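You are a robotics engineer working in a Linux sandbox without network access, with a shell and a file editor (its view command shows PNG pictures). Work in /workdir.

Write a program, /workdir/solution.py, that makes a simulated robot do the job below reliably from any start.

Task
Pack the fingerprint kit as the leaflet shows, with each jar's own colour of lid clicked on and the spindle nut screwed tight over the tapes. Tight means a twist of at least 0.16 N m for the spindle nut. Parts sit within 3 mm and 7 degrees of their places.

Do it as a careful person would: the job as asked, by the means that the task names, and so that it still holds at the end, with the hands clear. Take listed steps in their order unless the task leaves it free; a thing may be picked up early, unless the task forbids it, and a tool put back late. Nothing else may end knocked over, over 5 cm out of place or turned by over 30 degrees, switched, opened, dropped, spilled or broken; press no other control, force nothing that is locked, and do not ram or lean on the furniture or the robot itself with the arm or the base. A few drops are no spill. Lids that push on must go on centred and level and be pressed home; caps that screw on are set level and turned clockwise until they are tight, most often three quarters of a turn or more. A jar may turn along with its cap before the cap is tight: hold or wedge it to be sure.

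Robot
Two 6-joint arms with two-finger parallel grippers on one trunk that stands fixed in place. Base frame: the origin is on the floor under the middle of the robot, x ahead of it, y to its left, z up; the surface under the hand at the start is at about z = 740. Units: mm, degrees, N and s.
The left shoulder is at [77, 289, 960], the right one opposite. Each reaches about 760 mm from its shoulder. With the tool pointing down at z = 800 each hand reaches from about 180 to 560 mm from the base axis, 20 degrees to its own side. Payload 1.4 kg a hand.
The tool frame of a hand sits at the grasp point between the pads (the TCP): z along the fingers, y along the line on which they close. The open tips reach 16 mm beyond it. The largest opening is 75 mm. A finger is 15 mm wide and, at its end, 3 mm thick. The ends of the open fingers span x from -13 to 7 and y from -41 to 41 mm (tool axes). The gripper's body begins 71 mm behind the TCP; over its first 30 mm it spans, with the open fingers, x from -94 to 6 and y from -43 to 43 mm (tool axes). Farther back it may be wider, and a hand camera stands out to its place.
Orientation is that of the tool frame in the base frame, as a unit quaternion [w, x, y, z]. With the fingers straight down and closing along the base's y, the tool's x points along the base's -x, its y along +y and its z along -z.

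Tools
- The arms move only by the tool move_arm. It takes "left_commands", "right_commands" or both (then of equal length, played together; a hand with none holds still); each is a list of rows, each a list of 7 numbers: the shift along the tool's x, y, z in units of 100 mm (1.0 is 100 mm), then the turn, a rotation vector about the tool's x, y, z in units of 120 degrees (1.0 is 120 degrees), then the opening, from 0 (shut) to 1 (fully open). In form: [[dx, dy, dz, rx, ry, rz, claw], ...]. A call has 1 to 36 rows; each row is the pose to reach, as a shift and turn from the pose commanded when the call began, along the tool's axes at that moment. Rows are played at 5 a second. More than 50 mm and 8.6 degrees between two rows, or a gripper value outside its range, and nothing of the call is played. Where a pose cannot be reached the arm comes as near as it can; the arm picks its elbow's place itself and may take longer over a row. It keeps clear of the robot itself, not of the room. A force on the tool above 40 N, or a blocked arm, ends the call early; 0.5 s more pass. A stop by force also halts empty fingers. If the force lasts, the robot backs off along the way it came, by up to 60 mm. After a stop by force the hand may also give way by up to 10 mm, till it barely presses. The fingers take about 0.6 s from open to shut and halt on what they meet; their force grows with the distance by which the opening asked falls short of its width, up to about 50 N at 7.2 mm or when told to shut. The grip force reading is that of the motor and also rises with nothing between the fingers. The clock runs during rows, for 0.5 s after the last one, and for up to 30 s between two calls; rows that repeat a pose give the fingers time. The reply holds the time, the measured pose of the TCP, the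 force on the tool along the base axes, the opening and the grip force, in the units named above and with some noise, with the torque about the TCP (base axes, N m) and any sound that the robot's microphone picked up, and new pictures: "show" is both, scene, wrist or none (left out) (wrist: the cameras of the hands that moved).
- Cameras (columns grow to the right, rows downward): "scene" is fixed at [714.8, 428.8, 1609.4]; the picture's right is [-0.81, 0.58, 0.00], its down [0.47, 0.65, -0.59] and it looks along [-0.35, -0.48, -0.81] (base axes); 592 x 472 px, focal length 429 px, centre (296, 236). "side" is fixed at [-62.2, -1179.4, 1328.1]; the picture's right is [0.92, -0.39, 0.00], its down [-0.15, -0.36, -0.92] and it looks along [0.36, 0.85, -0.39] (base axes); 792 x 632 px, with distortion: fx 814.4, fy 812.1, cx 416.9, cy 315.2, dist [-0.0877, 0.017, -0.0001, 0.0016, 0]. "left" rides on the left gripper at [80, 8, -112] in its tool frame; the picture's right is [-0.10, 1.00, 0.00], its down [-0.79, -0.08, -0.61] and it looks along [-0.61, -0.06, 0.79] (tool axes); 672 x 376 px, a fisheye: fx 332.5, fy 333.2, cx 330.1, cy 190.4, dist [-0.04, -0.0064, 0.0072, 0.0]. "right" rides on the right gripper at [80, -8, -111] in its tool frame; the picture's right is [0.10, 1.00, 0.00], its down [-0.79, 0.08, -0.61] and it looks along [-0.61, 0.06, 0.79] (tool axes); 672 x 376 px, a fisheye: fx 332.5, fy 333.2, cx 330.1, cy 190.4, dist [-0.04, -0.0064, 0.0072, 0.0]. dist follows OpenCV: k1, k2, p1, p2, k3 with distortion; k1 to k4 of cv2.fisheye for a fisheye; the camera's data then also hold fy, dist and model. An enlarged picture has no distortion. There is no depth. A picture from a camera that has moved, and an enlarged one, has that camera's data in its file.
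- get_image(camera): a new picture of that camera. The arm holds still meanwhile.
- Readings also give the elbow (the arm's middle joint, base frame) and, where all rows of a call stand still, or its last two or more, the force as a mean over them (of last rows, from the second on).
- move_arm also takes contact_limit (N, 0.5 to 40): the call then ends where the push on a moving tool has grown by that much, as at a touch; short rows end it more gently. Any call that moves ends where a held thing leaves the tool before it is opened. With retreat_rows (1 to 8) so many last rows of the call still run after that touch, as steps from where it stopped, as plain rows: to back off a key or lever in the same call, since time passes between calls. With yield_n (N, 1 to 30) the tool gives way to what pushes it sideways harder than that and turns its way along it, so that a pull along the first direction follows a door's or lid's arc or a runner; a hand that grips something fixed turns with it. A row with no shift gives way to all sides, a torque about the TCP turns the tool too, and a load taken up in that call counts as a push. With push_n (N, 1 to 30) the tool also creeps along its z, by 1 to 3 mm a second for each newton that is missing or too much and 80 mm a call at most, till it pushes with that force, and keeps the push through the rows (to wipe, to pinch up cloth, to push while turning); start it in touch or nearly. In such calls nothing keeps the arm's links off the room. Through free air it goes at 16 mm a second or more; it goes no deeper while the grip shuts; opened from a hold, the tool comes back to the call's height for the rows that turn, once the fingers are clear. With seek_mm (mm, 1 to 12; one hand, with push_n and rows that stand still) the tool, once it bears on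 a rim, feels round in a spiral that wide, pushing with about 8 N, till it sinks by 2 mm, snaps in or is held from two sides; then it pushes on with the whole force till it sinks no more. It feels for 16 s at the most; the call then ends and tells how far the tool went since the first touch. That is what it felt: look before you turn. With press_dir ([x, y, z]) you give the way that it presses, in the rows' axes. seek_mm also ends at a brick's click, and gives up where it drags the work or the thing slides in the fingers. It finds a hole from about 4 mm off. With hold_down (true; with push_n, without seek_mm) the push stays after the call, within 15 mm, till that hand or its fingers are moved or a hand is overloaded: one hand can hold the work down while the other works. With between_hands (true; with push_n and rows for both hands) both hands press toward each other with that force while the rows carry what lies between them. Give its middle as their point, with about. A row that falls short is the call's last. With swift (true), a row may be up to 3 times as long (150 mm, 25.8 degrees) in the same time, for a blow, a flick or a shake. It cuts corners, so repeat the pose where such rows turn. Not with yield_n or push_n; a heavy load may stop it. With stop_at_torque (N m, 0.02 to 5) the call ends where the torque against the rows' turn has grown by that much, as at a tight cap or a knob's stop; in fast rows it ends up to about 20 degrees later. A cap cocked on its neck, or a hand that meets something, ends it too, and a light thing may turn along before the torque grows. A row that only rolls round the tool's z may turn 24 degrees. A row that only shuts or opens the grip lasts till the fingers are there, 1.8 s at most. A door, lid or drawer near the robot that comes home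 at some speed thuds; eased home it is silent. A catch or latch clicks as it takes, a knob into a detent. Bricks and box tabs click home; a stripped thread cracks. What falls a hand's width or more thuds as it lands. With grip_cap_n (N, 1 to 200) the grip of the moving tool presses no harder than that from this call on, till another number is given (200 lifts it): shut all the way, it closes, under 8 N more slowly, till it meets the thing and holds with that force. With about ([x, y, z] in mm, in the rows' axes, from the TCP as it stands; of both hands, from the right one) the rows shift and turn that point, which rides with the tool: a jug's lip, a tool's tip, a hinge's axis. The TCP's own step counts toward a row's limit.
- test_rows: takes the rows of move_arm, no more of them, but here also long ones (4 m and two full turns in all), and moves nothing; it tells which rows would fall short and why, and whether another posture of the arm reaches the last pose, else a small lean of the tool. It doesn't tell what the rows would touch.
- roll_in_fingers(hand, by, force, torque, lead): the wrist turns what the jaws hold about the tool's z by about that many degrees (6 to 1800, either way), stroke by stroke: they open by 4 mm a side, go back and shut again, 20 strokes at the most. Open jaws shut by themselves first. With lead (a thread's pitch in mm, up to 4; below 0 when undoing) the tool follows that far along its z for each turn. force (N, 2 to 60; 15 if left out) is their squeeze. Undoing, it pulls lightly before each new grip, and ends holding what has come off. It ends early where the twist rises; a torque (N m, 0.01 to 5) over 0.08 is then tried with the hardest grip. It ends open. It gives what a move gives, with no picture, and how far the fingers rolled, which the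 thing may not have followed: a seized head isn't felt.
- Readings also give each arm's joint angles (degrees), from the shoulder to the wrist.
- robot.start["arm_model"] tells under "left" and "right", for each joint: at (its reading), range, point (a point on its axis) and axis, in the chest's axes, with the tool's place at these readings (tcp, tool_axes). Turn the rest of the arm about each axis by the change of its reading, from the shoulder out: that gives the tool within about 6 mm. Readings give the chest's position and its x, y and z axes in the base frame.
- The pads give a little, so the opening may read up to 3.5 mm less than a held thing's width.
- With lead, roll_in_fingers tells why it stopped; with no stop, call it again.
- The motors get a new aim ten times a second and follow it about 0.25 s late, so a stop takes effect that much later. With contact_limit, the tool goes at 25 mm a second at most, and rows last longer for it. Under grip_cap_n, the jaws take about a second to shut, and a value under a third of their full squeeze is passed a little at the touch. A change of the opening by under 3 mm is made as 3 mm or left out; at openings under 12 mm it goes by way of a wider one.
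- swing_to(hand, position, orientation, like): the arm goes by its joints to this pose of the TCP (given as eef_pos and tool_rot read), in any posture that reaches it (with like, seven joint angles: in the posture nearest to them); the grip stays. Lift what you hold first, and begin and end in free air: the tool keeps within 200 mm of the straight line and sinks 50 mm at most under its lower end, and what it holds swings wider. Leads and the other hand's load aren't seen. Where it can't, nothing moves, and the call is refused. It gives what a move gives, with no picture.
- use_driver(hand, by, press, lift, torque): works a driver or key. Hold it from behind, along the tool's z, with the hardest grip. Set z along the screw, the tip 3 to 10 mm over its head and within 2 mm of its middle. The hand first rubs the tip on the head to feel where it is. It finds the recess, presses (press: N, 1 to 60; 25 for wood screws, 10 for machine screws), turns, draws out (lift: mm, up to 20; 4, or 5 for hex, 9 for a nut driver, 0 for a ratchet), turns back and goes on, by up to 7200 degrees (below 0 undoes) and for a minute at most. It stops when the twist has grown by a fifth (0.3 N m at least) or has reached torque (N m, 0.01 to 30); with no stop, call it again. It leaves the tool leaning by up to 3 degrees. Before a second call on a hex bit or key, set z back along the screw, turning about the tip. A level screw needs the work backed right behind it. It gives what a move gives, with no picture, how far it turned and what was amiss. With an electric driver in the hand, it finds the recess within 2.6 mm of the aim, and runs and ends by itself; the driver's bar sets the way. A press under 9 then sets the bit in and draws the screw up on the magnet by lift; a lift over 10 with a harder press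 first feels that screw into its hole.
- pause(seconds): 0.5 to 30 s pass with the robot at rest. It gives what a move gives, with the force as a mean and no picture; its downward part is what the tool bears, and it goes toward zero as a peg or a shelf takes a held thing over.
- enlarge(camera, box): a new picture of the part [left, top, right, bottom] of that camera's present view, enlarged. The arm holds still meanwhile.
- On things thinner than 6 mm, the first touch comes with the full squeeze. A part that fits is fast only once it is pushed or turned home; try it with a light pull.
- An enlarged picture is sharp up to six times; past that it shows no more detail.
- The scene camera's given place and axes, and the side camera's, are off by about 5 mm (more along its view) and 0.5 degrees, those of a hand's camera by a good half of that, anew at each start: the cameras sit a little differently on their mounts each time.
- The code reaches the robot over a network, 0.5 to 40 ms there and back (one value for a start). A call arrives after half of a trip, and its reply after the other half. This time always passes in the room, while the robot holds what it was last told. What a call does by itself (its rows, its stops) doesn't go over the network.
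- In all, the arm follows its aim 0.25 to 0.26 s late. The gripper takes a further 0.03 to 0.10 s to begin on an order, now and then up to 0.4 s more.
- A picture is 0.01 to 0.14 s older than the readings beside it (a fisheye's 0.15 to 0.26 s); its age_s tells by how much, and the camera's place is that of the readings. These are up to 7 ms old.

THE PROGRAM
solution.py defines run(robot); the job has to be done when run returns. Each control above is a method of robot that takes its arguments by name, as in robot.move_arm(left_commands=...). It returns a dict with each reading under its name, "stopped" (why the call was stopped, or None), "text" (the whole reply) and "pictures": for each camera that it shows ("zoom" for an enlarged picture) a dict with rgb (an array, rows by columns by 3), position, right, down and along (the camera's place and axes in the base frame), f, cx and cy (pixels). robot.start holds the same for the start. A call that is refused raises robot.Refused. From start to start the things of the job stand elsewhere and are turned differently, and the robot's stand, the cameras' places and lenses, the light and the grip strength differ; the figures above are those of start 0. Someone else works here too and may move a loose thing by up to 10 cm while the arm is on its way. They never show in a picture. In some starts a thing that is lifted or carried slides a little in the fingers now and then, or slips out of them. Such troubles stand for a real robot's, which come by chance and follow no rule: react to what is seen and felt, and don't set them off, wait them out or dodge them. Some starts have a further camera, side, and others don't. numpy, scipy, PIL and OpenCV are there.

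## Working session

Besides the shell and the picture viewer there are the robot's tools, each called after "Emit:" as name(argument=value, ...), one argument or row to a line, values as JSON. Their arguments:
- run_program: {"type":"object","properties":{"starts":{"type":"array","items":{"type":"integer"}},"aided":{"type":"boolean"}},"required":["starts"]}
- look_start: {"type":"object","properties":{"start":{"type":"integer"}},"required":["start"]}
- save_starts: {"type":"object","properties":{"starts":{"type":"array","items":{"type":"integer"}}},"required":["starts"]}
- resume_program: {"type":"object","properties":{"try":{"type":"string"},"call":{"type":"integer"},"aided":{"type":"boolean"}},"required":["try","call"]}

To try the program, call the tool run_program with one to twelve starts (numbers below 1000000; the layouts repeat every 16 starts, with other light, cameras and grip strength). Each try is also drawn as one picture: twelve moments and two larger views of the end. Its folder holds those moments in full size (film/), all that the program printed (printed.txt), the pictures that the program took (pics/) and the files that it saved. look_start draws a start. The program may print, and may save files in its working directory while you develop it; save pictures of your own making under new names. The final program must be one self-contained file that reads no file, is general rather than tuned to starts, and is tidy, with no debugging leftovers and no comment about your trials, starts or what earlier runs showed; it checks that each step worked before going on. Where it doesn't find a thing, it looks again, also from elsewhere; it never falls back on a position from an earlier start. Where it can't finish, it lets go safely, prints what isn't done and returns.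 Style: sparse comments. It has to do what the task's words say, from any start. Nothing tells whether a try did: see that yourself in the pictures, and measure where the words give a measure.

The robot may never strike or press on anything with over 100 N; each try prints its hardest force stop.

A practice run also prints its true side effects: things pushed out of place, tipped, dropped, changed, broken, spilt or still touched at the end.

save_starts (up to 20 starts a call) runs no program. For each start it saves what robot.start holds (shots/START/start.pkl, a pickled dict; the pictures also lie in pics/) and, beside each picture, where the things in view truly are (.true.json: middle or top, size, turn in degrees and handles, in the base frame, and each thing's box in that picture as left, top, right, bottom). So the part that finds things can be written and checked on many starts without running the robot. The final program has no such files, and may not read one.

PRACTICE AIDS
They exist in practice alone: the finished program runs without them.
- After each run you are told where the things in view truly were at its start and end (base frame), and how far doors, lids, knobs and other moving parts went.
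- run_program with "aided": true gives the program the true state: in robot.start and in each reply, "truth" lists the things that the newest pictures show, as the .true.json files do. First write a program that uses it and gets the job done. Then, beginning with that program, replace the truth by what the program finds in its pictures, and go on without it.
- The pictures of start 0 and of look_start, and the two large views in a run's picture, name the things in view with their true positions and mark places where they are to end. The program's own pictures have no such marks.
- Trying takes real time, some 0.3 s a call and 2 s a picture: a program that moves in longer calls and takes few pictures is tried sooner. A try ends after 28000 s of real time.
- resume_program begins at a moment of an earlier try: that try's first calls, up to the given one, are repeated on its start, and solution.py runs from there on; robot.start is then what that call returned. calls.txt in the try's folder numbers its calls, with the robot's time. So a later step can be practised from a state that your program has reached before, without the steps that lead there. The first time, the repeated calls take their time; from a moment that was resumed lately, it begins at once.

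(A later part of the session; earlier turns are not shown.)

```bash
cd /workdir && cat src/a_geom.py src/b_shapes.py src/c1_track.py
```

```text
"""Packs the fingerprint kit. Units are mm, degrees, N and s; poses are 4x4 matrices."""
from collections import namedtuple

import cv2
import numpy as np
from numpy.linalg import norm
from scipy.spatial.transform import Rotation

TABLE, DECK = 740.0, 774.0
SIDES = {'left': 1, 'right': -1}
X, Y, Z = np.eye(3)


class Failure(Exception):
    pass
import time, pickle, os  #DBG
np.set_printoptions(suppress=True, precision=2, linewidth=220)  #DBG
def log(*a):  #DBG
    with open('log.txt', 'a') as f: print(*['%.2f' % v if isinstance(v, (float, np.floating)) else v for v in a], file=f)  #DBG


# ---------------------------------------------------------------- geometry

def unit(v):
    return v / np.maximum(norm(v, axis=-1, keepdims=True), 1e-9)


def rotation(vector):
    v = np.radians(vector)
    angle = norm(v, axis=-1)[..., None, None]
    k = np.cross(np.eye(3), v[..., None, :])
    return np.eye(3) + np.sinc(angle / np.pi) * k + 0.5 * np.sinc(angle / (2 * np.pi)) ** 2 * (k @ k)


def pose(position=(0, 0, 0), turn=np.eye(3)):
    position = np.asarray(position, float)
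    T = np.zeros(np.broadcast_shapes(position.shape[:-1], turn.shape[:-2]) + (4, 4))
    T[..., :3, :3], T[..., :3, 3], T[..., 3, 3] = turn, position, 1
    return T


def spin(axis, angle):
    return pose(turn=rotation(np.multiply.outer(angle, axis)))


def inverse(T):
    back = np.swapaxes(T[..., :3, :3], -1, -2)
    return pose(-(back @ T[..., :3, 3:])[..., 0], back)


def from_twist(d):
    return pose(d[..., :3], rotation(d[..., 3:]))


def to_twist(T):
    turn = Rotation.from_matrix(T[..., :3, :3].reshape(-1, 3, 3)).as_rotvec(degrees=True)
    return np.concatenate([T[..., :3, 3], turn.reshape(T.shape[:-2] + (3,))], -1)


def apply(T, points):
    return points @ np.swapaxes(T[..., :3, :3], -1, -2) + T[..., None, :3, 3]


def locus(T, point):
    return T[:3, :3] @ point + T[:3, 3]


def raised(T, height):
    return pose(np.multiply.outer(height, Z)) @ T


def yaw_of(T):
    return np.degrees(np.arctan2(T[..., 1, 0], T[..., 0, 0]))


def lean_of(T):
    return np.degrees(np.arccos(np.clip(T[..., 2, 2], -1, 1)))


def wrap(angle, period=360):
    return (angle + period / 2) % period - period / 2


def circle(count):
    angle = (np.arange(count) + 0.5) * 2 * np.pi / count
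    return np.stack([np.cos(angle), np.sin(angle), 0 * angle], -1)


def between(a, b, count):
    return np.add(a, np.multiply.outer((np.arange(count) + 0.5) / count, np.subtract(b, a)))


def easing(count):
    pace = np.cumsum(np.minimum(1, 0.4 * np.minimum(np.arange(count) + 1, count - np.arange(count))))
    return pace / pace[-1]


def grid(*axes):
    return np.stack(np.meshgrid(*axes, indexing='ij'), -1).reshape(-1, len(axes)).astype(float)


# ---------------------------------------------------------------- kinematics

DOWN = pose(turn=np.diag([-1.0, 1.0, -1.0]))
JOINT_POINTS = np.array([(0, 0, 0), (20, 0, 0), (20, 0, 264), (265, 0, 324), (265, 0, 250), (265, 0, 250)], float)
JOINT_ZERO = np.array([0, 0, 90, 90, 90, 0], float)
JOINT_LOW = np.array([-110, -60, 22, -86, 15, -116], float)
JOINT_HIGH = np.array([110, 110, 165, 86, 165, 116], float)


def tool_pose(position, heading, pitch):
    """Fingers down, leaning towards the heading by the pitch, and closing along a level line."""
    return pose(position) @ spin(Z, heading) @ spin(-Y, pitch) @ DOWN


def shoulder(side):
    return np.array([60.0, 300.0 * side, 960.0])


def joint_axes(side):
    return np.array([-side * Z, Y, Y, Y, side * X, side * Z])


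def links(side, q):
    """The frames of the six links, each at its joint, and that of the tool."""
    turns = rotation((q - JOINT_ZERO)[..., None] * joint_axes(side))
    frames, T = [], pose(shoulder(side))
    for i, offset in enumerate(np.diff(JOINT_POINTS, axis=0, prepend=0)):
        T = T @ pose(offset, turns[..., i, :, :])
        frames.append(T)
    return frames + [T @ pose([-44, 0, -166.3]) @ DOWN]


def forward(side, q):
    return links(side, q)[-1]


def jacobian(side, q):
    """Columns: the tool's shift and turn, in base axes, for one radian of each joint."""
    *frames, tool = links(side, q)
    axes = np.array([T[:3, :3] @ axis for T, axis in zip(frames, joint_axes(side))])
    return np.vstack([np.cross(axes, tool[:3, 3] - np.array(frames)[:, :3, 3]).T, axes.T])


def backward(side, T):
    """Joint angles for tool poses; NaN where the arm is too short."""
    wrist = T[..., :3, 3] - 166.3 * T[..., :3, 2] - 44 * T[..., :3, 0] - shoulder(side)
    swing = np.arctan2(wrist[..., 1], wrist[..., 0])
    R = spin(-Z, np.degrees(swing)) @ T @ DOWN
    tip = np.arctan2(R[..., 0, 2], R[..., 2, 2])
    out = np.hypot(wrist[..., 0], wrist[..., 1]) - 20 + 74 * np.sin(tip)
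    up = wrist[..., 2] + 74 * np.cos(tip)
    upper, lower = 264, np.hypot(245, 60)
    cosine = (out ** 2 + up ** 2 - upper ** 2 - lower ** 2) / (2 * upper * lower)
    bend = np.arccos(np.where(abs(cosine) <= 1, cosine, np.nan))
    q2 = np.arctan2(out, up) - np.arctan2(lower * np.sin(bend), upper + lower * np.cos(bend))
    q3 = bend + np.arctan2(60, 245)
    q5 = np.pi / 2 - side * np.arcsin(np.clip(R[..., 1, 2], -1, 1))
    q6 = side * np.arctan2(R[..., 1, 0], R[..., 1, 1])
    return np.degrees(np.stack([-side * swing, q2, q3, tip - q2 - q3 + np.pi, q5, q6], -1))


def slack(q):
    """Degrees to the nearest joint limit; negative where the pose is out of reach."""
    return np.nan_to_num(np.minimum(q - JOINT_LOW, JOINT_HIGH - q).min(-1), nan=-99)


# ---------------------------------------------------------------- pictures

class Picture:
    def __init__(self, data):
        self.rgb = data['rgb']
        self.size = np.array(self.rgb.shape[1::-1])
        u, _, vt = np.linalg.svd(np.array([data['right'], data['down'], data['along']], float).T)
        self.nominal = pose(data['position'], u @ vt)
        self.focal = np.array([data['f'], data.get('fy', data['f'])], float)
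        self.centre = np.array([data['cx'], data['cy']]) - 0.5
        self.fisheye = data.get('model') == 'fisheye'
        self.dist = np.resize(np.r_[data.get('dist', []), np.zeros(5)], 5)
        self.linear = cv2.GaussianBlur((self.rgb.astype(np.float32) / 100) ** 1.8, (0, 0), 0.7)

    def project(self, points):
        xy, depth, k = points[..., :2], points[..., 2:], self.dist
        if self.fisheye:
            angle = np.arctan2(norm(xy, axis=-1, keepdims=True), depth)
            m = unit(xy) * angle * np.polyval([k[3], k[2], k[1], k[0], 1], angle ** 2)
        else:
            m = np.clip(xy / np.maximum(depth, 1e-3), -3, 3)
            r2 = np.minimum((m ** 2).sum(-1, keepdims=True), 1.5)
            skew = 2 * m * (m @ k[[3, 2]])[..., None] + r2 * k[[3, 2]]
            m = m * np.polyval([k[4], k[1], k[0], 1], r2) + skew
        return m * self.focal + self.centre

    def holds(self, pixels, margin=3):
        return ((pixels > margin) & (pixels < self.size - 1 - margin)).all(-1)


def sample(image, pixels):
    flat = pixels.reshape(-1, 2).astype(np.float32)
    rows = np.resize(flat, (len(flat) // 1024 + 1, 1024, 2))
    values = cv2.remap(image, rows, None, cv2.INTER_LINEAR, borderMode=cv2.BORDER_REPLICATE)
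    return values.reshape((-1,) + image.shape[2:])[:len(flat)].reshape(pixels.shape[:-1] + image.shape[2:])
from a_geom import *
#MAIN


# ---------------------------------------------------------------- shapes

class Shape:
    """Edges for fitting to pictures, and upright boxes and cylinders for occlusion and collision."""

    def __init__(self):
        self.edges = np.zeros((0, 3, 3))  # point, tangent, direction towards the darker side (or zero)
        self.rods = np.zeros((0, 11))     # point on the axis, axis, free side (or zero), radius, taper
        self.solids = np.zeros((0, 7))    # centre, half sizes, round or not
        self.cores = np.zeros((0, 7))

    def line(self, a, b, spacing=4, dark=(0, 0, 0)):
        points = between(a, b, int(norm(np.subtract(b, a)) / spacing) + 1)
        rows = np.stack(np.broadcast_arrays(points, unit(np.subtract(b, a, dtype=float)), dark), 1)
        self.edges = np.vstack([self.edges, rows])
        return self

    def ring(self, radius, z, at=(0, 0), dark=False):
        out = circle(int(12 + 1.4 * radius))
        rows = np.stack([radius * out + [*at, z], np.cross(Z, out), -out * dark], 1)
        self.edges = np.vstack([self.edges, rows])
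        return self

    def rod(self, a, b, r0, r1, free=(0, 0, 0)):
        length = norm(np.subtract(b, a))
        ends = [[*end, *np.subtract(b, a) / length, *free, radius, (r1 - r0) / length] for end, radius in ((a, r0), (b, r1))]
        self.rods = np.vstack([self.rods, between(*ends, int(length / 3) + 1)])
        return self

    def solid(self, centre, half, is_round=False, core=None):
        self.solids = np.vstack([self.solids, [*centre, *half, is_round]])
        if core is not None:
            self.cores = np.vstack([self.cores, [*centre, *np.subtract(core, 0.3), is_round]])
        return self

    def lathe(self, profile, rings, at=(0, 0)):
        for (r0, z0), (r1, z1) in zip(profile, profile[1:]):
            if z1 - z0 > 3:
                self.rod((*at, z0), (*at, z1), r0, r1)
            if z1 > z0:
                wide, slim, half = max(r0, r1), min(r0, r1), (z1 - z0) / 2
                self.solid((*at, z0 + half), (wide, wide, half), True, (slim, slim, half + 0.25))
        for radius, z in rings:
            self.ring(radius, z, at)
        return self

    def box(self, low, high, bevel=0.0, spacing=4):
        low, high = np.add(low, bevel), np.subtract(high, bevel)
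        corners = grid(*zip(low, high))
        for i, j in grid(range(8), range(8)).astype(int):
            if i < j and (corners[i] != corners[j]).sum() == 1:
                step = 2 * unit(corners[j] - corners[i])
                if bevel:
                    free = unit(np.sign((corners[i] + corners[j] - low - high).round(3)))
                    self.rod(corners[i] + step, corners[j] - step, bevel, bevel, free)
                else:
                    self.line(corners[i] + step, corners[j] - step, spacing)
        half = (high - low) / 2
        return self.solid(low + half, half + bevel, core=half + 0.7 * bevel)

    @property
    def spheres(self):
        return np.vstack([np.pad(self.edges[::3, 0], ((0, 0), (0, 1))), self.rods[::3, [0, 1, 2, 9]]])

    def outline(self, eye):
        centre, axis, free, radius, taper = np.hsplit(self.rods, [3, 6, 9, 10])
        along = ((eye - centre) * axis).sum(1, keepdims=True)
        across = eye - centre - along * axis
        cosine = (radius + taper * along) / np.maximum(norm(across, axis=1, keepdims=True), 1e-6)
        rows = [self.edges]
        for sign in (1, -1):
            out = cosine * unit(across) + sign * np.sqrt(np.maximum(1 - cosine ** 2, 0)) * np.cross(axis, unit(across))
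            exists = (abs(cosine[:, 0]) < 1) & (((out - 0.7 * free) * free).sum(1) >= 0)
            rows.append(np.stack([centre + radius * out, axis + taper * out, 0 * out], 1)[exists])
        rows = np.vstack(rows)
        return rows[~Solids([(pose(), self.cores)]).hide(eye, rows[:, 0])]


class Solids:
    def __init__(self, groups):
        groups = [(T, rows) for T, rows in groups if len(rows)]
        self.frames = np.vstack([np.zeros((0, 4, 4))] + [T @ pose(rows[:, :3]) for T, rows in groups])
        rows = np.vstack([np.zeros((0, 7))] + [rows for _, rows in groups])
        self.half, self.is_round = rows[:, 3:6], rows[:, 6] > 0

    def hide(self, eye, points, margin=0.0):
        """Which points lie behind or inside a solid."""
        frames = inverse(self.frames)
        start = apply(frames, np.atleast_2d(eye))
        way = apply(frames, points) - start + 1e-9
        half = (self.half + [margin, margin, 0])[:, None]
        t0, t1 = (-half - start) / way, (half - start) / way
        near, far = np.minimum(t0, t1).max(-1), np.maximum(t0, t1).min(-1)
        a, b = (way[..., :2] ** 2).sum(-1), (way * start)[..., :2].sum(-1)
        root = np.sqrt(np.maximum(b * b - a * ((start[..., :2] ** 2).sum(-1) - half[..., 0] ** 2), 0))
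        near = np.where(self.is_round[:, None], np.maximum(near, (-b - root) / a), near)
        far = np.where(self.is_round[:, None], np.minimum(far, (-b + root) / a), far)
        return ((near < far) & (near < 1) & (far > 0)).any(0)

    def distance(self, points, limit=60.0):
        flat = points.reshape(-1, 3)
        best = np.full(len(flat), float(limit))
        for T, half, is_round in zip(self.frames, self.half, self.is_round):
            near = np.flatnonzero((abs(flat - T[:3, 3]) < abs(T[:3, :3]) @ half + limit).all(1))
            local = abs((flat[near] - T[:3, 3]) @ T[:3, :3])
            if is_round:
                local[:, 0], local[:, 1] = np.hypot(local[:, 0], local[:, 1]), -1e3
            gap = local - half
            best[near] = np.minimum(best[near], norm(np.maximum(gap, 0), axis=1) + np.minimum(gap.max(1), 0))
        return best.reshape(points.shape[:-1])


def caddy_shape():
    shape = Shape().box((-170, -80, TABLE - DECK), (170, 80, 0), spacing=7)
    shape.edges = shape.edges[shape.edges[:, 0, 2] > TABLE - DECK + 1]
    for x, radius in ((-140, 6.75), (-98, 6.75), (-56, 6.75), (-5, 12.75), (53, 19.75)):
        shape.ring(radius, 0, (x, 42), dark=True)
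    shape.ring(27, 0, (-125, -40), dark=True).ring(27, 0, (-60, -40)).ring(27, 0, (5, -40))
    shape.ring(22.8, 0, (-60, -40), dark=True)
    for x, sign in grid((66, 104, 142), (1, -1)):
        shape.line((x + sign * 8.75, -67, 0), (x + sign * 8.75, -13, 0), dark=-sign * X)
        shape.line((x - 7, sign * 28.75 - 40, 0), (x + 7, sign * 28.75 - 40, 0), dark=-sign * Y)
    return shape.lathe([(12, 0), (12, 47), (9, 50), (3, 50), (3, 61.3), (2.3, 62)], [(12, 47), (9, 50), (2.3, 62)], (125, 40))


def finger_shape(opening):
    outer = [(6.5, 2.5, 13.3), (6.9, 3.6, 5.9), (6.7, 5.2, -3.2), (7.1, 6.8, -13), (7.7, 8.9, -19.5), (7.8, 12.5, -28.4),
             (8.2, 19.7, -46.4)]
    inner = [(-1.8, 0, 15.8), (-4.7, -0.2, 14.8), (-12.3, -0.2, 7), (-17.7, -0.1, 0.9), (-27, 0.4, -9.6), (-41.3, 1.4, -25.7)]
    slices = [(-8, 3, 11, 16), (-15, 4, 4, 11), (-24, 5.5, -6, 4), (-37, 9, -20, -6), (-55, 16, -38, -20), (-94, 23, -71, -38)]
    shape = Shape().solid((-42, 0, -86), (52, 45, 15))
    for sign in (1, -1):
        for line in (outer, inner) if opening > 30 else (outer,):
            points = np.add(line, opening / 2 * Y) * [1, sign, 1]
                shape.line(a, b, 2.5)
        for back, thick, low, high in slices:
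            centre = ((back + 7.5) / 2, sign * (opening + thick) / 2, (low + high) / 2)
            shape.solid(centre, ((7.5 - back) / 2, thick / 2, (high - low) / 2))
    return shape


CADDY = caddy_shape()
JAR = Shape().lathe([(21, 0), (21, 36), (18, 36), (18, 45), (17, 46)], [(21, 1.5), (21, 23), (21, 35.7), (18, 45), (15.9, 46)])
LID = Shape().lathe([(22.4, 0), (22.4, 13), (21, 15)], [(22.4, 0), (21, 15)])
CARD = Shape().box((-8, -28, 0), (8, 28, 66), bevel=1.3)
TAPE = Shape().lathe([(27, 0), (27, 24)], [(27, 0), (27, 24), (14.7, 24), (12.9, 24)])
NUT = Shape().lathe([(18, 0), (18, 16), (16, 18)], [(18, 0), (16, 18)])
TORCH = Shape().lathe([(11.9, 0), (11.9, 62), (14.4, 68), (14.4, 86)], [(11.9, 1), (14.4, 86), (12, 86)])
LOUPE = Shape().lathe([(19, 0), (19, 26), (16, 29), (16, 44)], [(19, 1.4), (19, 26), (16, 44), (12.9, 44)])
BRUSH = Shape().lathe([(6, 0), (6, 82), (6.5, 82), (6.5, 98), (7, 98), (9.5, 113), (12, 128), (12, 128.2), (8, 134)],
                      [(6, 1), (6.5, 82), (7, 98), (12, 128), (8, 134)])
WAND = Shape().lathe([(6, 0), (6, 82), (7.9, 82), (7.9, 101), (7, 102)], [(6, 1), (7.9, 82), (7, 102)])
BRUSH_RACK = Shape().box((-80, -25, 0), (80, 25, 26))
CARD_RACK = Shape().box((-75, -40, 0), (75, 40, 22))
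LEAFLET = Shape().box((0, -109, 0), (2, 311, 300), spacing=12).box((-0.2, -73, 11), (0, 73, 80), spacing=7)
LEAFLET.solid((60, 101, 150), (58, 200, 150))
FURNITURE = Shape().solid((500, 0, TABLE - 50), (600, 1500, 50)).solid((40, 0, 830), (120, 430, 30))
FURNITURE.solid((0, 0, 1200), (45, 45, 400), True).solid((60, 300, 920), (50, 50, 70), True).solid((60, -300, 920), (50, 50, 70), True)
from b_shapes import *
#MAIN


# ---------------------------------------------------------------- fitting shapes to pictures

STEP = 1e-3
NUDGES = from_twist(np.vstack([np.zeros(6), STEP * np.eye(6)]))


def image_edges(picture, T, rows):
    """Pixels of the edge points and their normals, which point to the darker side where that is known."""
    points = rows[:, 0]
    pixels, ahead, aside = picture.project(apply(T, np.stack([points, points + 0.1 * rows[:, 1], points + 0.1 * rows[:, 2]])))
    normals = unit(ahead - pixels)[:, ::-1] * [-1, 1]
    return pixels, np.where(((aside - pixels) * normals).sum(1, keepdims=True) < 0, -normals, normals)


def pixel_rates(picture, T, points):
    pixels = picture.project(apply(T @ NUDGES, points))
    return np.moveaxis(pixels[1:] - pixels[0], 0, -1) / STEP


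def contrast(before, after, darkens):
    step = before - after
    size = np.where(darkens, np.maximum(step.mean(-1), 0), norm(step, axis=-1) / 1.7)
    return size, ((before + after).mean(-1) / 2 + 0.03) ** -0.6


def find_edges(picture, pixels, normals, darkens, reach):
    """Offsets along the normals to the likeliest edges, and how strong those are."""
    offsets = np.arange(-np.ceil(reach) - 1.5, np.ceil(reach) + 1.6, 0.5)
    line = pixels[:, None] + normals[:, None] * offsets[:, None]
    aside = 1.5 * (normals[:, None, ::-1] * [-1, 1])
    values = sample(picture.linear, np.stack([line - aside, line, line + aside])).mean(0)
    size, gain = contrast(values[:, :-4], values[:, 4:], darkens[:, None])
    offsets = offsets[3:-3]
    peak = (size[:, 1:-1] >= size[:, 2:]) & (size[:, 1:-1] > size[:, :-2])
    strength = np.where(peak, (size * gain)[:, 1:-1], 0)
    j = (np.sqrt(strength) * np.exp(-(offsets / reach) ** 2)).argmax(1)
    i = np.arange(len(j))
    a, b, c = size[i, j], size[i, j + 1], size[i, j + 2]
    return offsets[j] + np.clip(0.25 * (a - c) / np.minimum(a - 2 * b + c, -1e-9), -0.5, 0.5), strength[i, j]


def best_shift(picture, pixels, normals, darkens, spread):
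    """The shift in the picture, within the given covariance, that lays most edge points on edges."""
    reach = np.minimum(3.5 * np.sqrt(np.diag(spread)), 200) + 1
    step = max(1.0, np.sqrt(reach.prod()) / 14)
    shift, score = np.zeros(2), 0
    image = picture.linear if step < 2.5 else cv2.GaussianBlur(picture.linear, (0, 0), step / 2.5)
    for step, reach, image in ((step, reach, image), (max(1.0, step / 3), np.full(2, step), picture.linear)):
        shifts = shift + grid(*[step * np.arange(-n, n + 1) for n in (reach / step).astype(int)])
        spots = pixels + shifts[:, None]
        size, gain = contrast(*sample(image, np.stack([spots - step * normals, spots + step * normals])), darkens)
        scores = (np.minimum(size * gain, 0.35) / 0.35 * picture.holds(spots)).mean(1)
        scores -= 0.006 * (shifts @ np.linalg.inv(spread + np.eye(2)) * shifts).sum(1)
        shift, score = shifts[scores.argmax()], scores.max()
    return shift, score


class Fit:
    """The pose of a shape in a picture, starting from a guess with a known covariance in the shape's frame."""

    FAINT = 0.05

    def __init__(self, picture, shape, guess, spread, others):
        self.picture, self.shape, self.guess, self.others = picture, shape, guess, others
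        self.spread = spread + 1e-8 * np.eye(6)
        self.pose, self.count, self.share, self.surprise = guess, 0, 0.0, 0.0
        rows = self.visible(guess)
        self.shown = len(rows) / max(1, len(shape.outline(inverse(guess)[:3, 3])))
        if len(rows) >= 12:
            self.refine(self.search(rows[::len(rows) // 120 + 1]))

    def visible(self, T):
        rows = self.shape.outline(inverse(T)[:3, 3])
        points = apply(T, rows[:, 0])
        keep = self.picture.holds(self.picture.project(points)) & (points[:, 2] > 20)
        return rows[keep][~self.others.hide(np.zeros(3), points[keep], 1.5)]

    def search(self, rows):
        rates = pixel_rates(self.picture, self.guess, rows[:, 0])
        mean_rate = rates.mean(0)
        shift_spread = mean_rate @ self.spread @ mean_rate.T
        gain = self.spread @ mean_rate.T @ np.linalg.inv(shift_spread + 0.01 * np.eye(2))
        rest = self.spread - gain @ mean_rate @ self.spread
        warp = np.sqrt(np.einsum('nai,ij,naj', rates, rest, rates) / len(rows))
        draws = np.random.default_rng(0).multivariate_normal(np.zeros(6), rest, int(min(40, warp ** 2 / 2)) + 1, check_valid='ignore')
        draws[0] = 0
        found = []
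        for draw in draws:
            edges = image_edges(self.picture, self.guess @ from_twist(draw), rows)
            shift, score = best_shift(self.picture, *edges, rows[:, 2].any(1), shift_spread)
            found.append((score, draw, edges[0] + shift))
        _, state, target = max(found, key=lambda item: item[0])
        for _ in range(2):
            state = state + gain @ (target - image_edges(self.picture, self.guess @ from_twist(state), rows)[0]).mean(0)
        self.reach = np.clip(2 + 1.5 * warp, 3, 12)
        return state

    def refine(self, state):
        prior = np.linalg.inv(self.spread)
        for reach in np.geomspace(self.reach, 2, 3 + int(self.reach / 3)):
            T = self.guess @ from_twist(state)
            rows = self.visible(T)
            if len(rows) < 12:
                return
            pixels, normals = image_edges(self.picture, T, rows)
            offsets, strength = find_edges(self.picture, pixels, normals, rows[:, 2].any(1), reach)
            rates = np.einsum('na,nai->ni', normals, pixel_rates(self.picture, T, rows[:, 0]))
            noise = np.hypot(0.25, 0.1 * norm(rates[:, :3], axis=1))
            trust = np.clip(strength / self.FAINT - 0.7, 0, 1) * min(1, 40 / len(rows)) / noise ** 2
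            step = np.zeros(6)
            for scale in (reach / 2, reach / 3, reach / 4, reach / 4):
                weights = trust / (1 + ((offsets - rates @ step) / np.maximum(scale, 1.3 * noise)) ** 2) ** 1.5
                self.information = rates.T @ (weights[:, None] * rates)
                step = np.linalg.solve(self.information + prior, rates.T @ (weights * offsets) - prior @ state)
            state = to_twist(from_twist(state) @ from_twist(step))
        misses = offsets - rates @ step
        self.pose, self.pull = self.guess @ from_twist(state), rates.T @ (weights * misses)
        self.rows, self.hits = rows, (abs(misses) < 2.5 * noise) & (strength > self.FAINT)
        self.count, self.share = self.hits.sum(), self.hits.mean()
        self.surprise = np.sqrt(state @ prior @ state)


class Belief:
    """One Gaussian over the errors of the arms and cameras and the poses of all things."""

    def __init__(self):
        self.mean, self.cov = np.zeros(0), np.zeros((0, 0))

    def add(self, sigma):
        block = slice(len(self.mean), len(self.mean) + len(sigma))
        self.mean, self.cov = np.pad(self.mean, (0, len(sigma))), np.pad(self.cov, (0, len(sigma)))
        self.fade(block, 0, sigma)
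        return block

    def fade(self, block, keep, sigma):
        keep = np.broadcast_to(keep, len(sigma))
        self.mean[block] *= keep
        self.cov[block] *= keep[:, None]
        self.cov[:, block] *= keep
        self.cov[block, block] += np.diag((1 - keep ** 2) * np.square(sigma))

    def loosen(self, block, sigma):
        self.cov[block, block] += np.diag(np.square(sigma))

    def linearise(self, function, origin=None):
        poses = function(self.mean + np.vstack([0 * self.mean, STEP * np.eye(len(self.mean))]))
        twists = to_twist(inverse(poses[0] if origin is None else origin) @ poses)
        return poses[0], twists[0], (twists[1:] - twists[0]).T / STEP

    def predict(self, function):
        T, _, rates = self.linearise(function)
        return T, rates @ self.cov @ rates.T

    def update(self, function, seen, information, pull=np.zeros(6)):
        start = self.mean
        for _ in range(5):
            _, miss, rates = self.linearise(function, seen)
            gain = self.cov @ rates.T @ np.linalg.inv(np.eye(6) + information @ rates @ self.cov @ rates.T)
            before, self.mean = self.mean, start + gain @ (pull - information @ (miss + rates @ (start - self.mean)))
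            if abs(rates @ (self.mean - before)).max() < 0.5:
                break
        self.cov = self.cov - gain @ information @ rates @ self.cov
        self.cov = (self.cov + self.cov.T) / 2
```

```bash
cd /workdir && cat src/c2_detect.py src/d_arm.py
```

```text
from c1_track import *
#MAIN


# ---------------------------------------------------------------- finding things by colour

WOOD, GLARE, GREEN, BLACK, WHITE, RED, ORANGE, BLUE, PURPLE, YELLOW, BRASS, HIDDEN = range(12)
COLOURS = np.array([  # warmth, magenta and brightness against the table's, then their spreads
    (0.02, -0.02, -0.05, 0.11, 0.05, 0.45), (-0.16, 0.01, 0.45, 0.07, 0.04, 0.3), (-0.35, -0.115, 0.3, 0.08, 0.035, 0.35),
    (-0.36, 0.02, -0.7, 0.1, 0.06, 0.5), (-0.34, -0.01, 0.7, 0.08, 0.035, 0.35), (0.5, 0.7, -0.4, 0.25, 0.2, 0.55),
    (0.56, 0.08, -0.45, 0.17, 0.09, 0.45), (-0.85, 0.04, -0.15, 0.15, 0.07, 0.4), (-0.4, 0.8, -0.9, 0.2, 0.28, 0.4),
    (0.04, -0.22, 0.6, 0.09, 0.05, 0.22), (0.35, -0.33, -0.15, 0.25, 0.1, 0.5)], np.float32)
OPPONENTS = np.array([(0.707, 0, -0.707), (0.707, -1.414, 0.707), (0.333, 0.333, 0.333)], np.float32).T
WORK_LOW, WORK_HIGH = np.array([150, -620]), np.array([800, 600])


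class View:
    """A picture taken from a known place, as a map of colour names."""

    def __init__(self, picture, place, robot_solids):
        self.picture, self.eye, self.to_camera = picture, place[:3, 3], inverse(place)
        shades = np.log(cv2.GaussianBlur(picture.rgb.astype(np.float32), (0, 0), 0.8) + 6) @ OPPONENTS
        shades -= self.table_shade(shades)
        cost = [(((shades - mean) / spread) ** 2).sum(-1) + 2 * np.log(spread.prod()) for mean, spread in COLOURS.reshape(-1, 2, 3)]
        self.names = np.pad(np.argmin(cost, 0).astype(np.uint8)[1:-1, 1:-1], 1, constant_values=HIDDEN)
        self.cover(robot_solids)

    def cover(self, solids):
        for T, half in zip(solids.frames, solids.half):
            corners = apply(self.to_camera @ T, grid(*[(-1, 0, 1)] * 3) * (half + 2))
            if corners[:, 2].max() > 20:
                hull = cv2.convexHull(self.picture.project(corners[corners[:, 2] > 0]).round().astype(np.int32))
                cv2.fillConvexPoly(self.names, hull, HIDDEN)

    def table_shade(self, shades):
        pixels = self.picture.project(apply(self.to_camera, grid(range(200, 800, 6), range(-500, 550, 6), [TABLE])))
        found = sample(shades, np.vstack([pixels[self.picture.holds(pixels)], self.picture.centre]))
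        shade = np.array([0.4, -0.02, 0])
        for _ in range(4):
            weights = np.exp(-(((found - shade)[:, :2] / [0.1, 0.06]) ** 2).sum(1)) + 1e-9
            shade = weights @ found / weights.sum()
        return shade.astype(np.float32)

    def colours(self, points):
        local = apply(self.to_camera, points)
        u, v = np.moveaxis(np.clip(self.picture.project(local).round(), 0, self.picture.size - 1).astype(int), -1, 0)
        names = np.where(local[..., 2] > 20, self.names[v, u], HIDDEN)
        return names, (names != HIDDEN) * np.minimum(1, self.picture.focal[0] / norm(local, axis=-1)) ** 2


class Patch:
    """The part of a thing that has one colour, as an upright box or cylinder."""

    def __init__(self, colour, half, bottom, top, is_round=True):
        self.colour, self.centre, self.half = colour, (bottom + top) / 2 * Z, np.array([*half, (top - bottom) / 2])
        self.body = Solids([(pose(), Shape().solid(self.centre, self.half, is_round).solids)])
        self.step = np.clip(np.median(self.half) / 3, 4, 16)
        lattice = np.outer(np.arange(100), 1.22074 ** -np.arange(1, 4)) % 1
        self.points = self.centre + (2 * lattice - 1) * (self.half + 2.5 * self.step)

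    def match(self, views, poses):
        """How much more of the patch's outline has its colour than of what lies around it."""
        points, sums = apply(poses, self.points), np.zeros((2, 2, len(poses)))
        for view in views:
            names, weights = view.colours(points)
            if weights.any():
                eyes = np.repeat(apply(inverse(poses), view.eye[None]), len(self.points), 1)
                inside = self.body.hide(eyes.reshape(-1, 3), (3 * self.points - 2 * eyes).reshape(-1, 3)).reshape(names.shape)
                weights = weights * np.array([inside, ~inside])
                sums += [(weights * (names == self.colour)).sum(-1), weights.sum(-1)]
        return sums[0, 0] / (sums[1, 0] + 6) - (sums[0, 1] + 6) / (sums[1, 1] + 12)

    def spots(self, views, height, low, high, taken):
        xs, ys = np.arange(low[0], high[0], self.step), np.arange(low[1], high[1], self.step)
        spots, total, weight = grid(xs, ys, [height]), 0, 0.1
        for names, weights in (view.colours(spots) for view in views):
            total, weight = total + weights * (names == self.colour), weight + weights
        share = (total / weight).reshape(len(xs), len(ys))
        peaks = cv2.blur(share, (3, 3)) - cv2.blur(share, (int(4 * self.half.max() / self.step) | 1,) * 2)
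        order = np.argsort(-np.where(taken.distance(spots, 5) > 3, peaks.ravel(), -1))
        return spots[order[:250]]

    def search(self, views, rest, yaws, low, high, taken):
        """The likeliest poses, each the resting pose turned and shifted on the level, with their scores."""
        centre = apply(rest, self.centre[None])[0]
        spots = self.spots(views, centre[2], low, high, taken)[::1 + len(yaws) // 4]
        place = lambda rows: pose(rows[:, :3]) @ spin(Z, rows[:, 3]) @ pose(-centre) @ rest
        rows = np.array([(*spot, yaw) for spot in spots for yaw in yaws])
        scores, found = self.match(views, place(rows)), []
        while len(rows) and len(found) < 4:
            best = rows[scores.argmax()]
            apart = norm(rows[:, :2] - best[:2], axis=1) > 6 * self.step
            rows, scores = rows[apart], scores[apart]
            moves = grid(*[(-self.step, 0, self.step)] * 2, [0], (-6, 0, 6) if len(yaws) > 1 else [0])
            for scale in (1, 1, 0.5, 0.25):
                near = self.match(views, place(best + scale * moves))
                best = best + scale * moves[near.argmax()]
            found.append((near.max(), place(best[None])[0]))
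        return sorted(found, key=lambda item: -item[0])
from c2_detect import *
#MAIN


# ---------------------------------------------------------------- the arms

FRICTION = np.array([0.04, 0.3, 0.15, 0.55, 0.4, 0.45])
STIFFNESS = np.array([5.2, 6.1, 4.5, 0.38, 0.18, 0.16])
BACKLASH = np.array([0.137, 0.055, 0.015, 0.08, 0.04, 0.04])
SAG = np.array([0, 0.035, 0.045, 0.3, 0.6, 0])
WANDER = np.array([0.05, 0.06, 0.06, 0.09, 0.09, 0.09])
FOOTING = np.array([0, 0, -3, 0, -1.0, 0])
PARKED = np.array([-35, -35, 115, 70, 90, 0], float)
OPEN = 75.0
FINGER = np.array([  # spheres: x, z, radius
    (5, 14.5, 1.5), (-0.5, 14.5, 1.5), (-6, 10, 2), (5, 8, 2), (-12, 4, 2.3), (4.5, 1, 2.5), (-4, 2, 2.5), (-19, -3, 2.8),
    (4, -7, 3.2), (-8, -8, 3), (-25, -11, 3.5), (3.5, -15, 4), (-10, -17, 4), (-33, -21, 5), (2, -24, 5.5), (-15, -27, 6),
    (-42, -31, 7), (0, -35, 8), (-20, -38, 8.5), (-55, -42, 8), (-3, -48, 11), (-25, -52, 11), (-48, -52, 10), (-68, -49, 9),
    (-86, -51, 9)])
HAND = np.vstack([grid(range(-84, 0, 20), (-33, -11, 11, 33), [-70], [11]), grid([-44], [0], (-100, -130, -160), [30]),
                  grid(range(0, 70, 15), [0], [-120], [9]), (-85, 0, -95, 18), (85, 0, -115, 18)])
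LIMBS = {1: grid([0], [0], range(135, 270, 65), [42]), 2: np.c_[between((0, 0, 30), (245, 0, 60), 5), np.full(5, 36)],
         3: np.array([(0, 0, 0, 38), (50, 0, -74, 38), (78, 0, -74, 34)])}


def moved(T, spheres):
    points = apply(T, spheres[:, :3])
    return np.concatenate([points, np.broadcast_to(spheres[:, 3:], points.shape[:-1] + (1,))], -1)


def limb_spheres(side, q):
    frames = links(side, q)
    return np.concatenate([moved(frames[i], spheres) for i, spheres in LIMBS.items()], -2)


def hand_spheres(side, opening):
    x, z, radius = FINGER.T
    hand = HAND + np.outer(HAND[:, 0] >= 0, [0, 8 * side, 0, 0])
    return np.vstack([np.c_[x, sign * (opening / 2 + radius), z, radius] for sign in (1, -1)] + [hand])


class Arm:
    """Moves one arm, and learns how its true pose differs from what its motors read."""

    def __init__(self, robot, belief, name):
        self.robot, self.belief, self.name, self.side = robot, belief, name, SIDES[name]
        self.errors = belief.add(np.r_[0.8, 0.7, 0.7, 3.5, 3, 3, 0.02 + BACKLASH / 4, 0.03 + SAG / 4])
        self.wander = belief.add(WANDER)
        self.base = belief.add([13, 7, 4, 0.3, 0.5, 0.5])
        self.mount = belief.add([3, 3, 3, 0.3, 0.3, 0.3])
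        self.lens = np.array([80, 8 * self.side, -112.0])
        self.leads = np.array([-FRICTION, FRICTION])
        self.play, self.q, self.opening, self.load, self.heard = np.zeros(6), None, OPEN, None, ''
        self.read(robot.start)
        self.command, self.synced = forward(self.side, self.q), False

    def read(self, reply, path=()):
        get = lambda key: np.array(reply[f'{self.name}_{key}'])
        q = get('joint angles')[[0, 1, 3, 4, 5, 6]]
        T, turn = forward(self.side, q), Rotation.from_quat(np.roll(get('tool_rot'), -1))
        miss = np.r_[get('eef_pos') - T[:3, 3], (turn * Rotation.from_matrix(T[:3, :3].T)).as_rotvec(degrees=True)]
        rates = jacobian(self.side, q) * np.repeat([np.pi / 180, 1], 3)[:, None]
        q = q + np.linalg.solve(rates.T @ rates + np.eye(6), rates.T @ miss)
        if self.q is not None:
            steps = np.diff(np.vstack([self.q, *path, q]), axis=0)
            for step in steps:
                self.play = np.clip(self.play + step / 0.15, -1, 1)
            self.belief.fade(self.wander, np.exp(-abs(steps).sum(0) / 10 - abs(steps).sum() / 100), WANDER)
        self.q, self.width = q, float(get('gripper_width'))
        self.force, self.torque = get('force'), get('ft_torque')
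        self.heard += str(reply.get('heard') or '')
        self.clock = reply['clock']  #DBG

    def offsets(self, x, q):
        """True joint angles less their readings: zero errors, play, sag, and a shift of the arm's foot that fades at full stretch."""
        *frames, tool = links(self.side, q)
        reach = np.hypot(*np.moveaxis(np.array(frames + [tool])[..., :2, 3] - shoulder(self.side)[:2], -1, 0))
        hand = (reach[4] + reach[6]) / 2
        weight = np.stack([0 * hand, 11 * reach[2] + 9 * reach[3] + 13 * hand - 33 * reach[1],
                           9 * (reach[3] - reach[2]) + 13 * (hand - reach[2]), 12 * (hand - reach[3]),
                           700 * np.cos(np.radians(q[..., 4])), 0 * hand], -1) / 1000
        zero, play, sag = np.split(x[..., self.errors], 3, -1)
        nudge = pose(shoulder(self.side)) @ from_twist(0.01 * (FOOTING + x[..., self.base])) @ pose(-shoulder(self.side))
        shift = 100 * (backward(self.side, nudge @ tool) - q)
        shift *= 8.6 / np.maximum(abs(shift).max(-1, keepdims=True), 8.6)
        return zero + (play - BACKLASH) * self.play + (sag + SAG) * weight + shift + x[..., self.wander]

    def locate(self, x, q=None):
        q = self.q if q is None else q
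        return forward(self.side, q + self.offsets(x, q))

    def camera(self, x, picture):
        mount = pose(self.lens) @ from_twist(x[..., self.mount]) @ pose(-self.lens)
        return self.locate(x) @ mount @ inverse(forward(self.side, self.q)) @ picture.nominal

    @property
    def pose(self):
        return self.locate(self.belief.mean)

    def solids(self, whole=True):
        """What hides things from a camera; the hand's own sees only the fingers."""
        groups = [(self.pose, finger_shape(self.width).solids)]
        if whole:
            limbs = limb_spheres(self.side, backward(self.side, self.pose))
            spheres = np.vstack([limbs, moved(self.pose, hand_spheres(self.side, 0)[-10:])])
            groups.append((pose(), np.c_[spheres[:, [0, 1, 2, 3, 3, 3]], np.ones(len(spheres))]))
        return groups

    def solve(self, T):
        """The readings at which the tool truly has these poses."""
        q = true = backward(self.side, T)
        for _ in range(6):
            q = true - self.offsets(self.belief.mean, q)
        return q

    def send(self, path, opening=None, hold=0, **options):
        """Plays one row for each set of joint angles; returns the last reply."""
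        self.opening = self.opening if opening is None else float(np.clip(opening, 0, OPEN))
        path = np.vstack([path] + [path[-1]] * hold)
        if not np.isfinite(path).all():
            raise Failure('a pose is out of reach')
        for part in np.array_split(path, (len(path) + 35) // 36):
            poses = forward(self.side, part)
            rows = np.c_[to_twist(inverse(self.command) @ poses) / np.repeat([100, 120], 3), np.full(len(part), self.opening / OPEN)]
            reply = self.robot.move_arm(**{f'{self.name}_commands': rows.tolist()}, **options)
            extra = {k: v for k, v in reply.items() if v and not k.startswith(('left', 'right', 'chest', 'clock', 'pictures', 'text'))}; lines = [l for l in reply['text'].split('\n') if not l.startswith(('left', 'right', 'chest', 'clock'))]  #DBG
            if extra or lines: log('    REPLY', extra, lines)  #DBG
            if reply['stopped']:
                self.read(reply)
                line = np.vstack([between(a, b, 20) for a, b in zip([self.aim, *part], part)])
                poses = forward(self.side, line)
                self.command = poses[norm(poses[:, :3, 3] - reply[f'{self.name}_eef_pos'], axis=1).argmin()]
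                self.synced = False
                break
            self.read(reply, part[:-hold - 3])
            self.command = poses[-1]
        return reply

    @property
    def aim(self):
        return backward(self.side, self.command)

    def sync(self):
        """Makes the commanded pose known again after a stop; only for use in free air."""
        if not self.synced:
            self.command = forward(self.side, self.q)
            quaternion = np.roll(Rotation.from_matrix(self.command[:3, :3]).as_quat(), 1)
            self.read(self.robot.swing_to(hand=self.name, position=self.command[:3, 3].tolist(), orientation=quaternion.tolist()))
            self.synced = True

    def follow(self, *legs, speed=1.0, **options):
        """Runs through legs of joint angles, easing in and out, and leading each joint by its friction at the end."""
        rows = self.aim[None]
        for leg in legs:
            path = np.vstack([rows[-1], leg])
            if not np.isfinite(path).all():
                raise Failure('a pose is out of reach')
            path = np.vstack([np.linspace(a, b, 8, endpoint=False) for a, b in zip(path, path[1:])] + [path[-1]])
            poses = forward(self.side, path)
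            steps = to_twist(inverse(poses[:-1]) @ poses[1:])
            clock = np.r_[0, np.cumsum(np.maximum(norm(steps[:, :3], axis=1) / 44, norm(steps[:, 3:], axis=1) / 7.2) / speed + 1e-6)]
            moments = easing(int(clock[-1]) + 3) * clock[-1]
            rows = np.vstack([rows, np.array([np.interp(moments, clock, joint) for joint in path.T]).T])
        rows[-1] += self.lead(rows[-1] - rows[-3])
        return self.send(rows[1:], **options)

    def slide(self, T, point=np.zeros(3), step=12, hold=2, **options):
        """A straight move that brings a point of the tool to its place; wrist joints that are nearly right stay put."""
        start, goal = self.pose, self.solve(T)
        still = abs(goal - self.q) < [0, 0, 0, 0, 0.6, 0.6]
        near = self.locate(self.belief.mean, np.where(still, self.q, goal))
        way = to_twist(inverse(start) @ pose(locus(T, point) - locus(near, point)) @ near)
        count = int(max(norm(way[:3]), 5 * norm(way[3:])) / step) + 3 if np.isfinite(way).all() else 1
        path = self.solve(start @ from_twist(np.outer(easing(count), way)))
        self.goal = np.where(still, self.q, path[-1])
        return self.send(path + np.where(still, self.aim - path[-1], self.lead(path[-1] - self.q)), hold=hold, **options)

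    def lead(self, change):
        share = np.clip(change / 0.06, -1, 1)
        return self.leads.mean(0) + share * (self.leads[1] - self.leads[0]) / 2

    def lower(self, T, point=np.zeros(3), tolerance=np.inf):
        """Comes down to a pose in free air, anew if it lands too far aside, and learns how far the joints trail."""
        for attempt in range(4):
            if attempt:
                self.slide(raised(T, 8), point, hold=0)
            start = self.q
            if self.slide(T, point)['stopped']:
                raise Failure('the arm was stopped on its way down')
            for j in np.flatnonzero(abs(self.goal - start) > 0.4):
                self.leads[int(self.goal[j] > start[j]), j] += 0.2 * np.clip(self.goal[j] - self.q[j], -0.3, 0.3)
            miss = locus(self.pose, point) - locus(T, point)
            log('    lower', miss, 'dq', self.goal - start, 'err', self.goal - self.q)  #DBG
            if norm(miss[:2]) < tolerance and abs(miss[2]) < 2 * tolerance:
                break

    def bear(self, force=np.zeros(3), torque=np.zeros(3), point=np.zeros(3), rows=1, **options):
        """Aims each joint beyond its reading by as much as gives this force and torque at a point of the tool."""
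        rates = jacobian(self.side, backward(self.side, self.pose))
        effort = rates.T @ np.r_[force / 1000, torque + np.cross(self.pose[:3, :3] @ point, force) / 1000]
        return self.send(np.linspace(self.aim, self.q + effort / STIFFNESS, rows + 1)[1:], **options)

    def grip(self, opening, force=200):
        self.send(self.aim[None], opening, hold=2, grip_cap_n=force)
```

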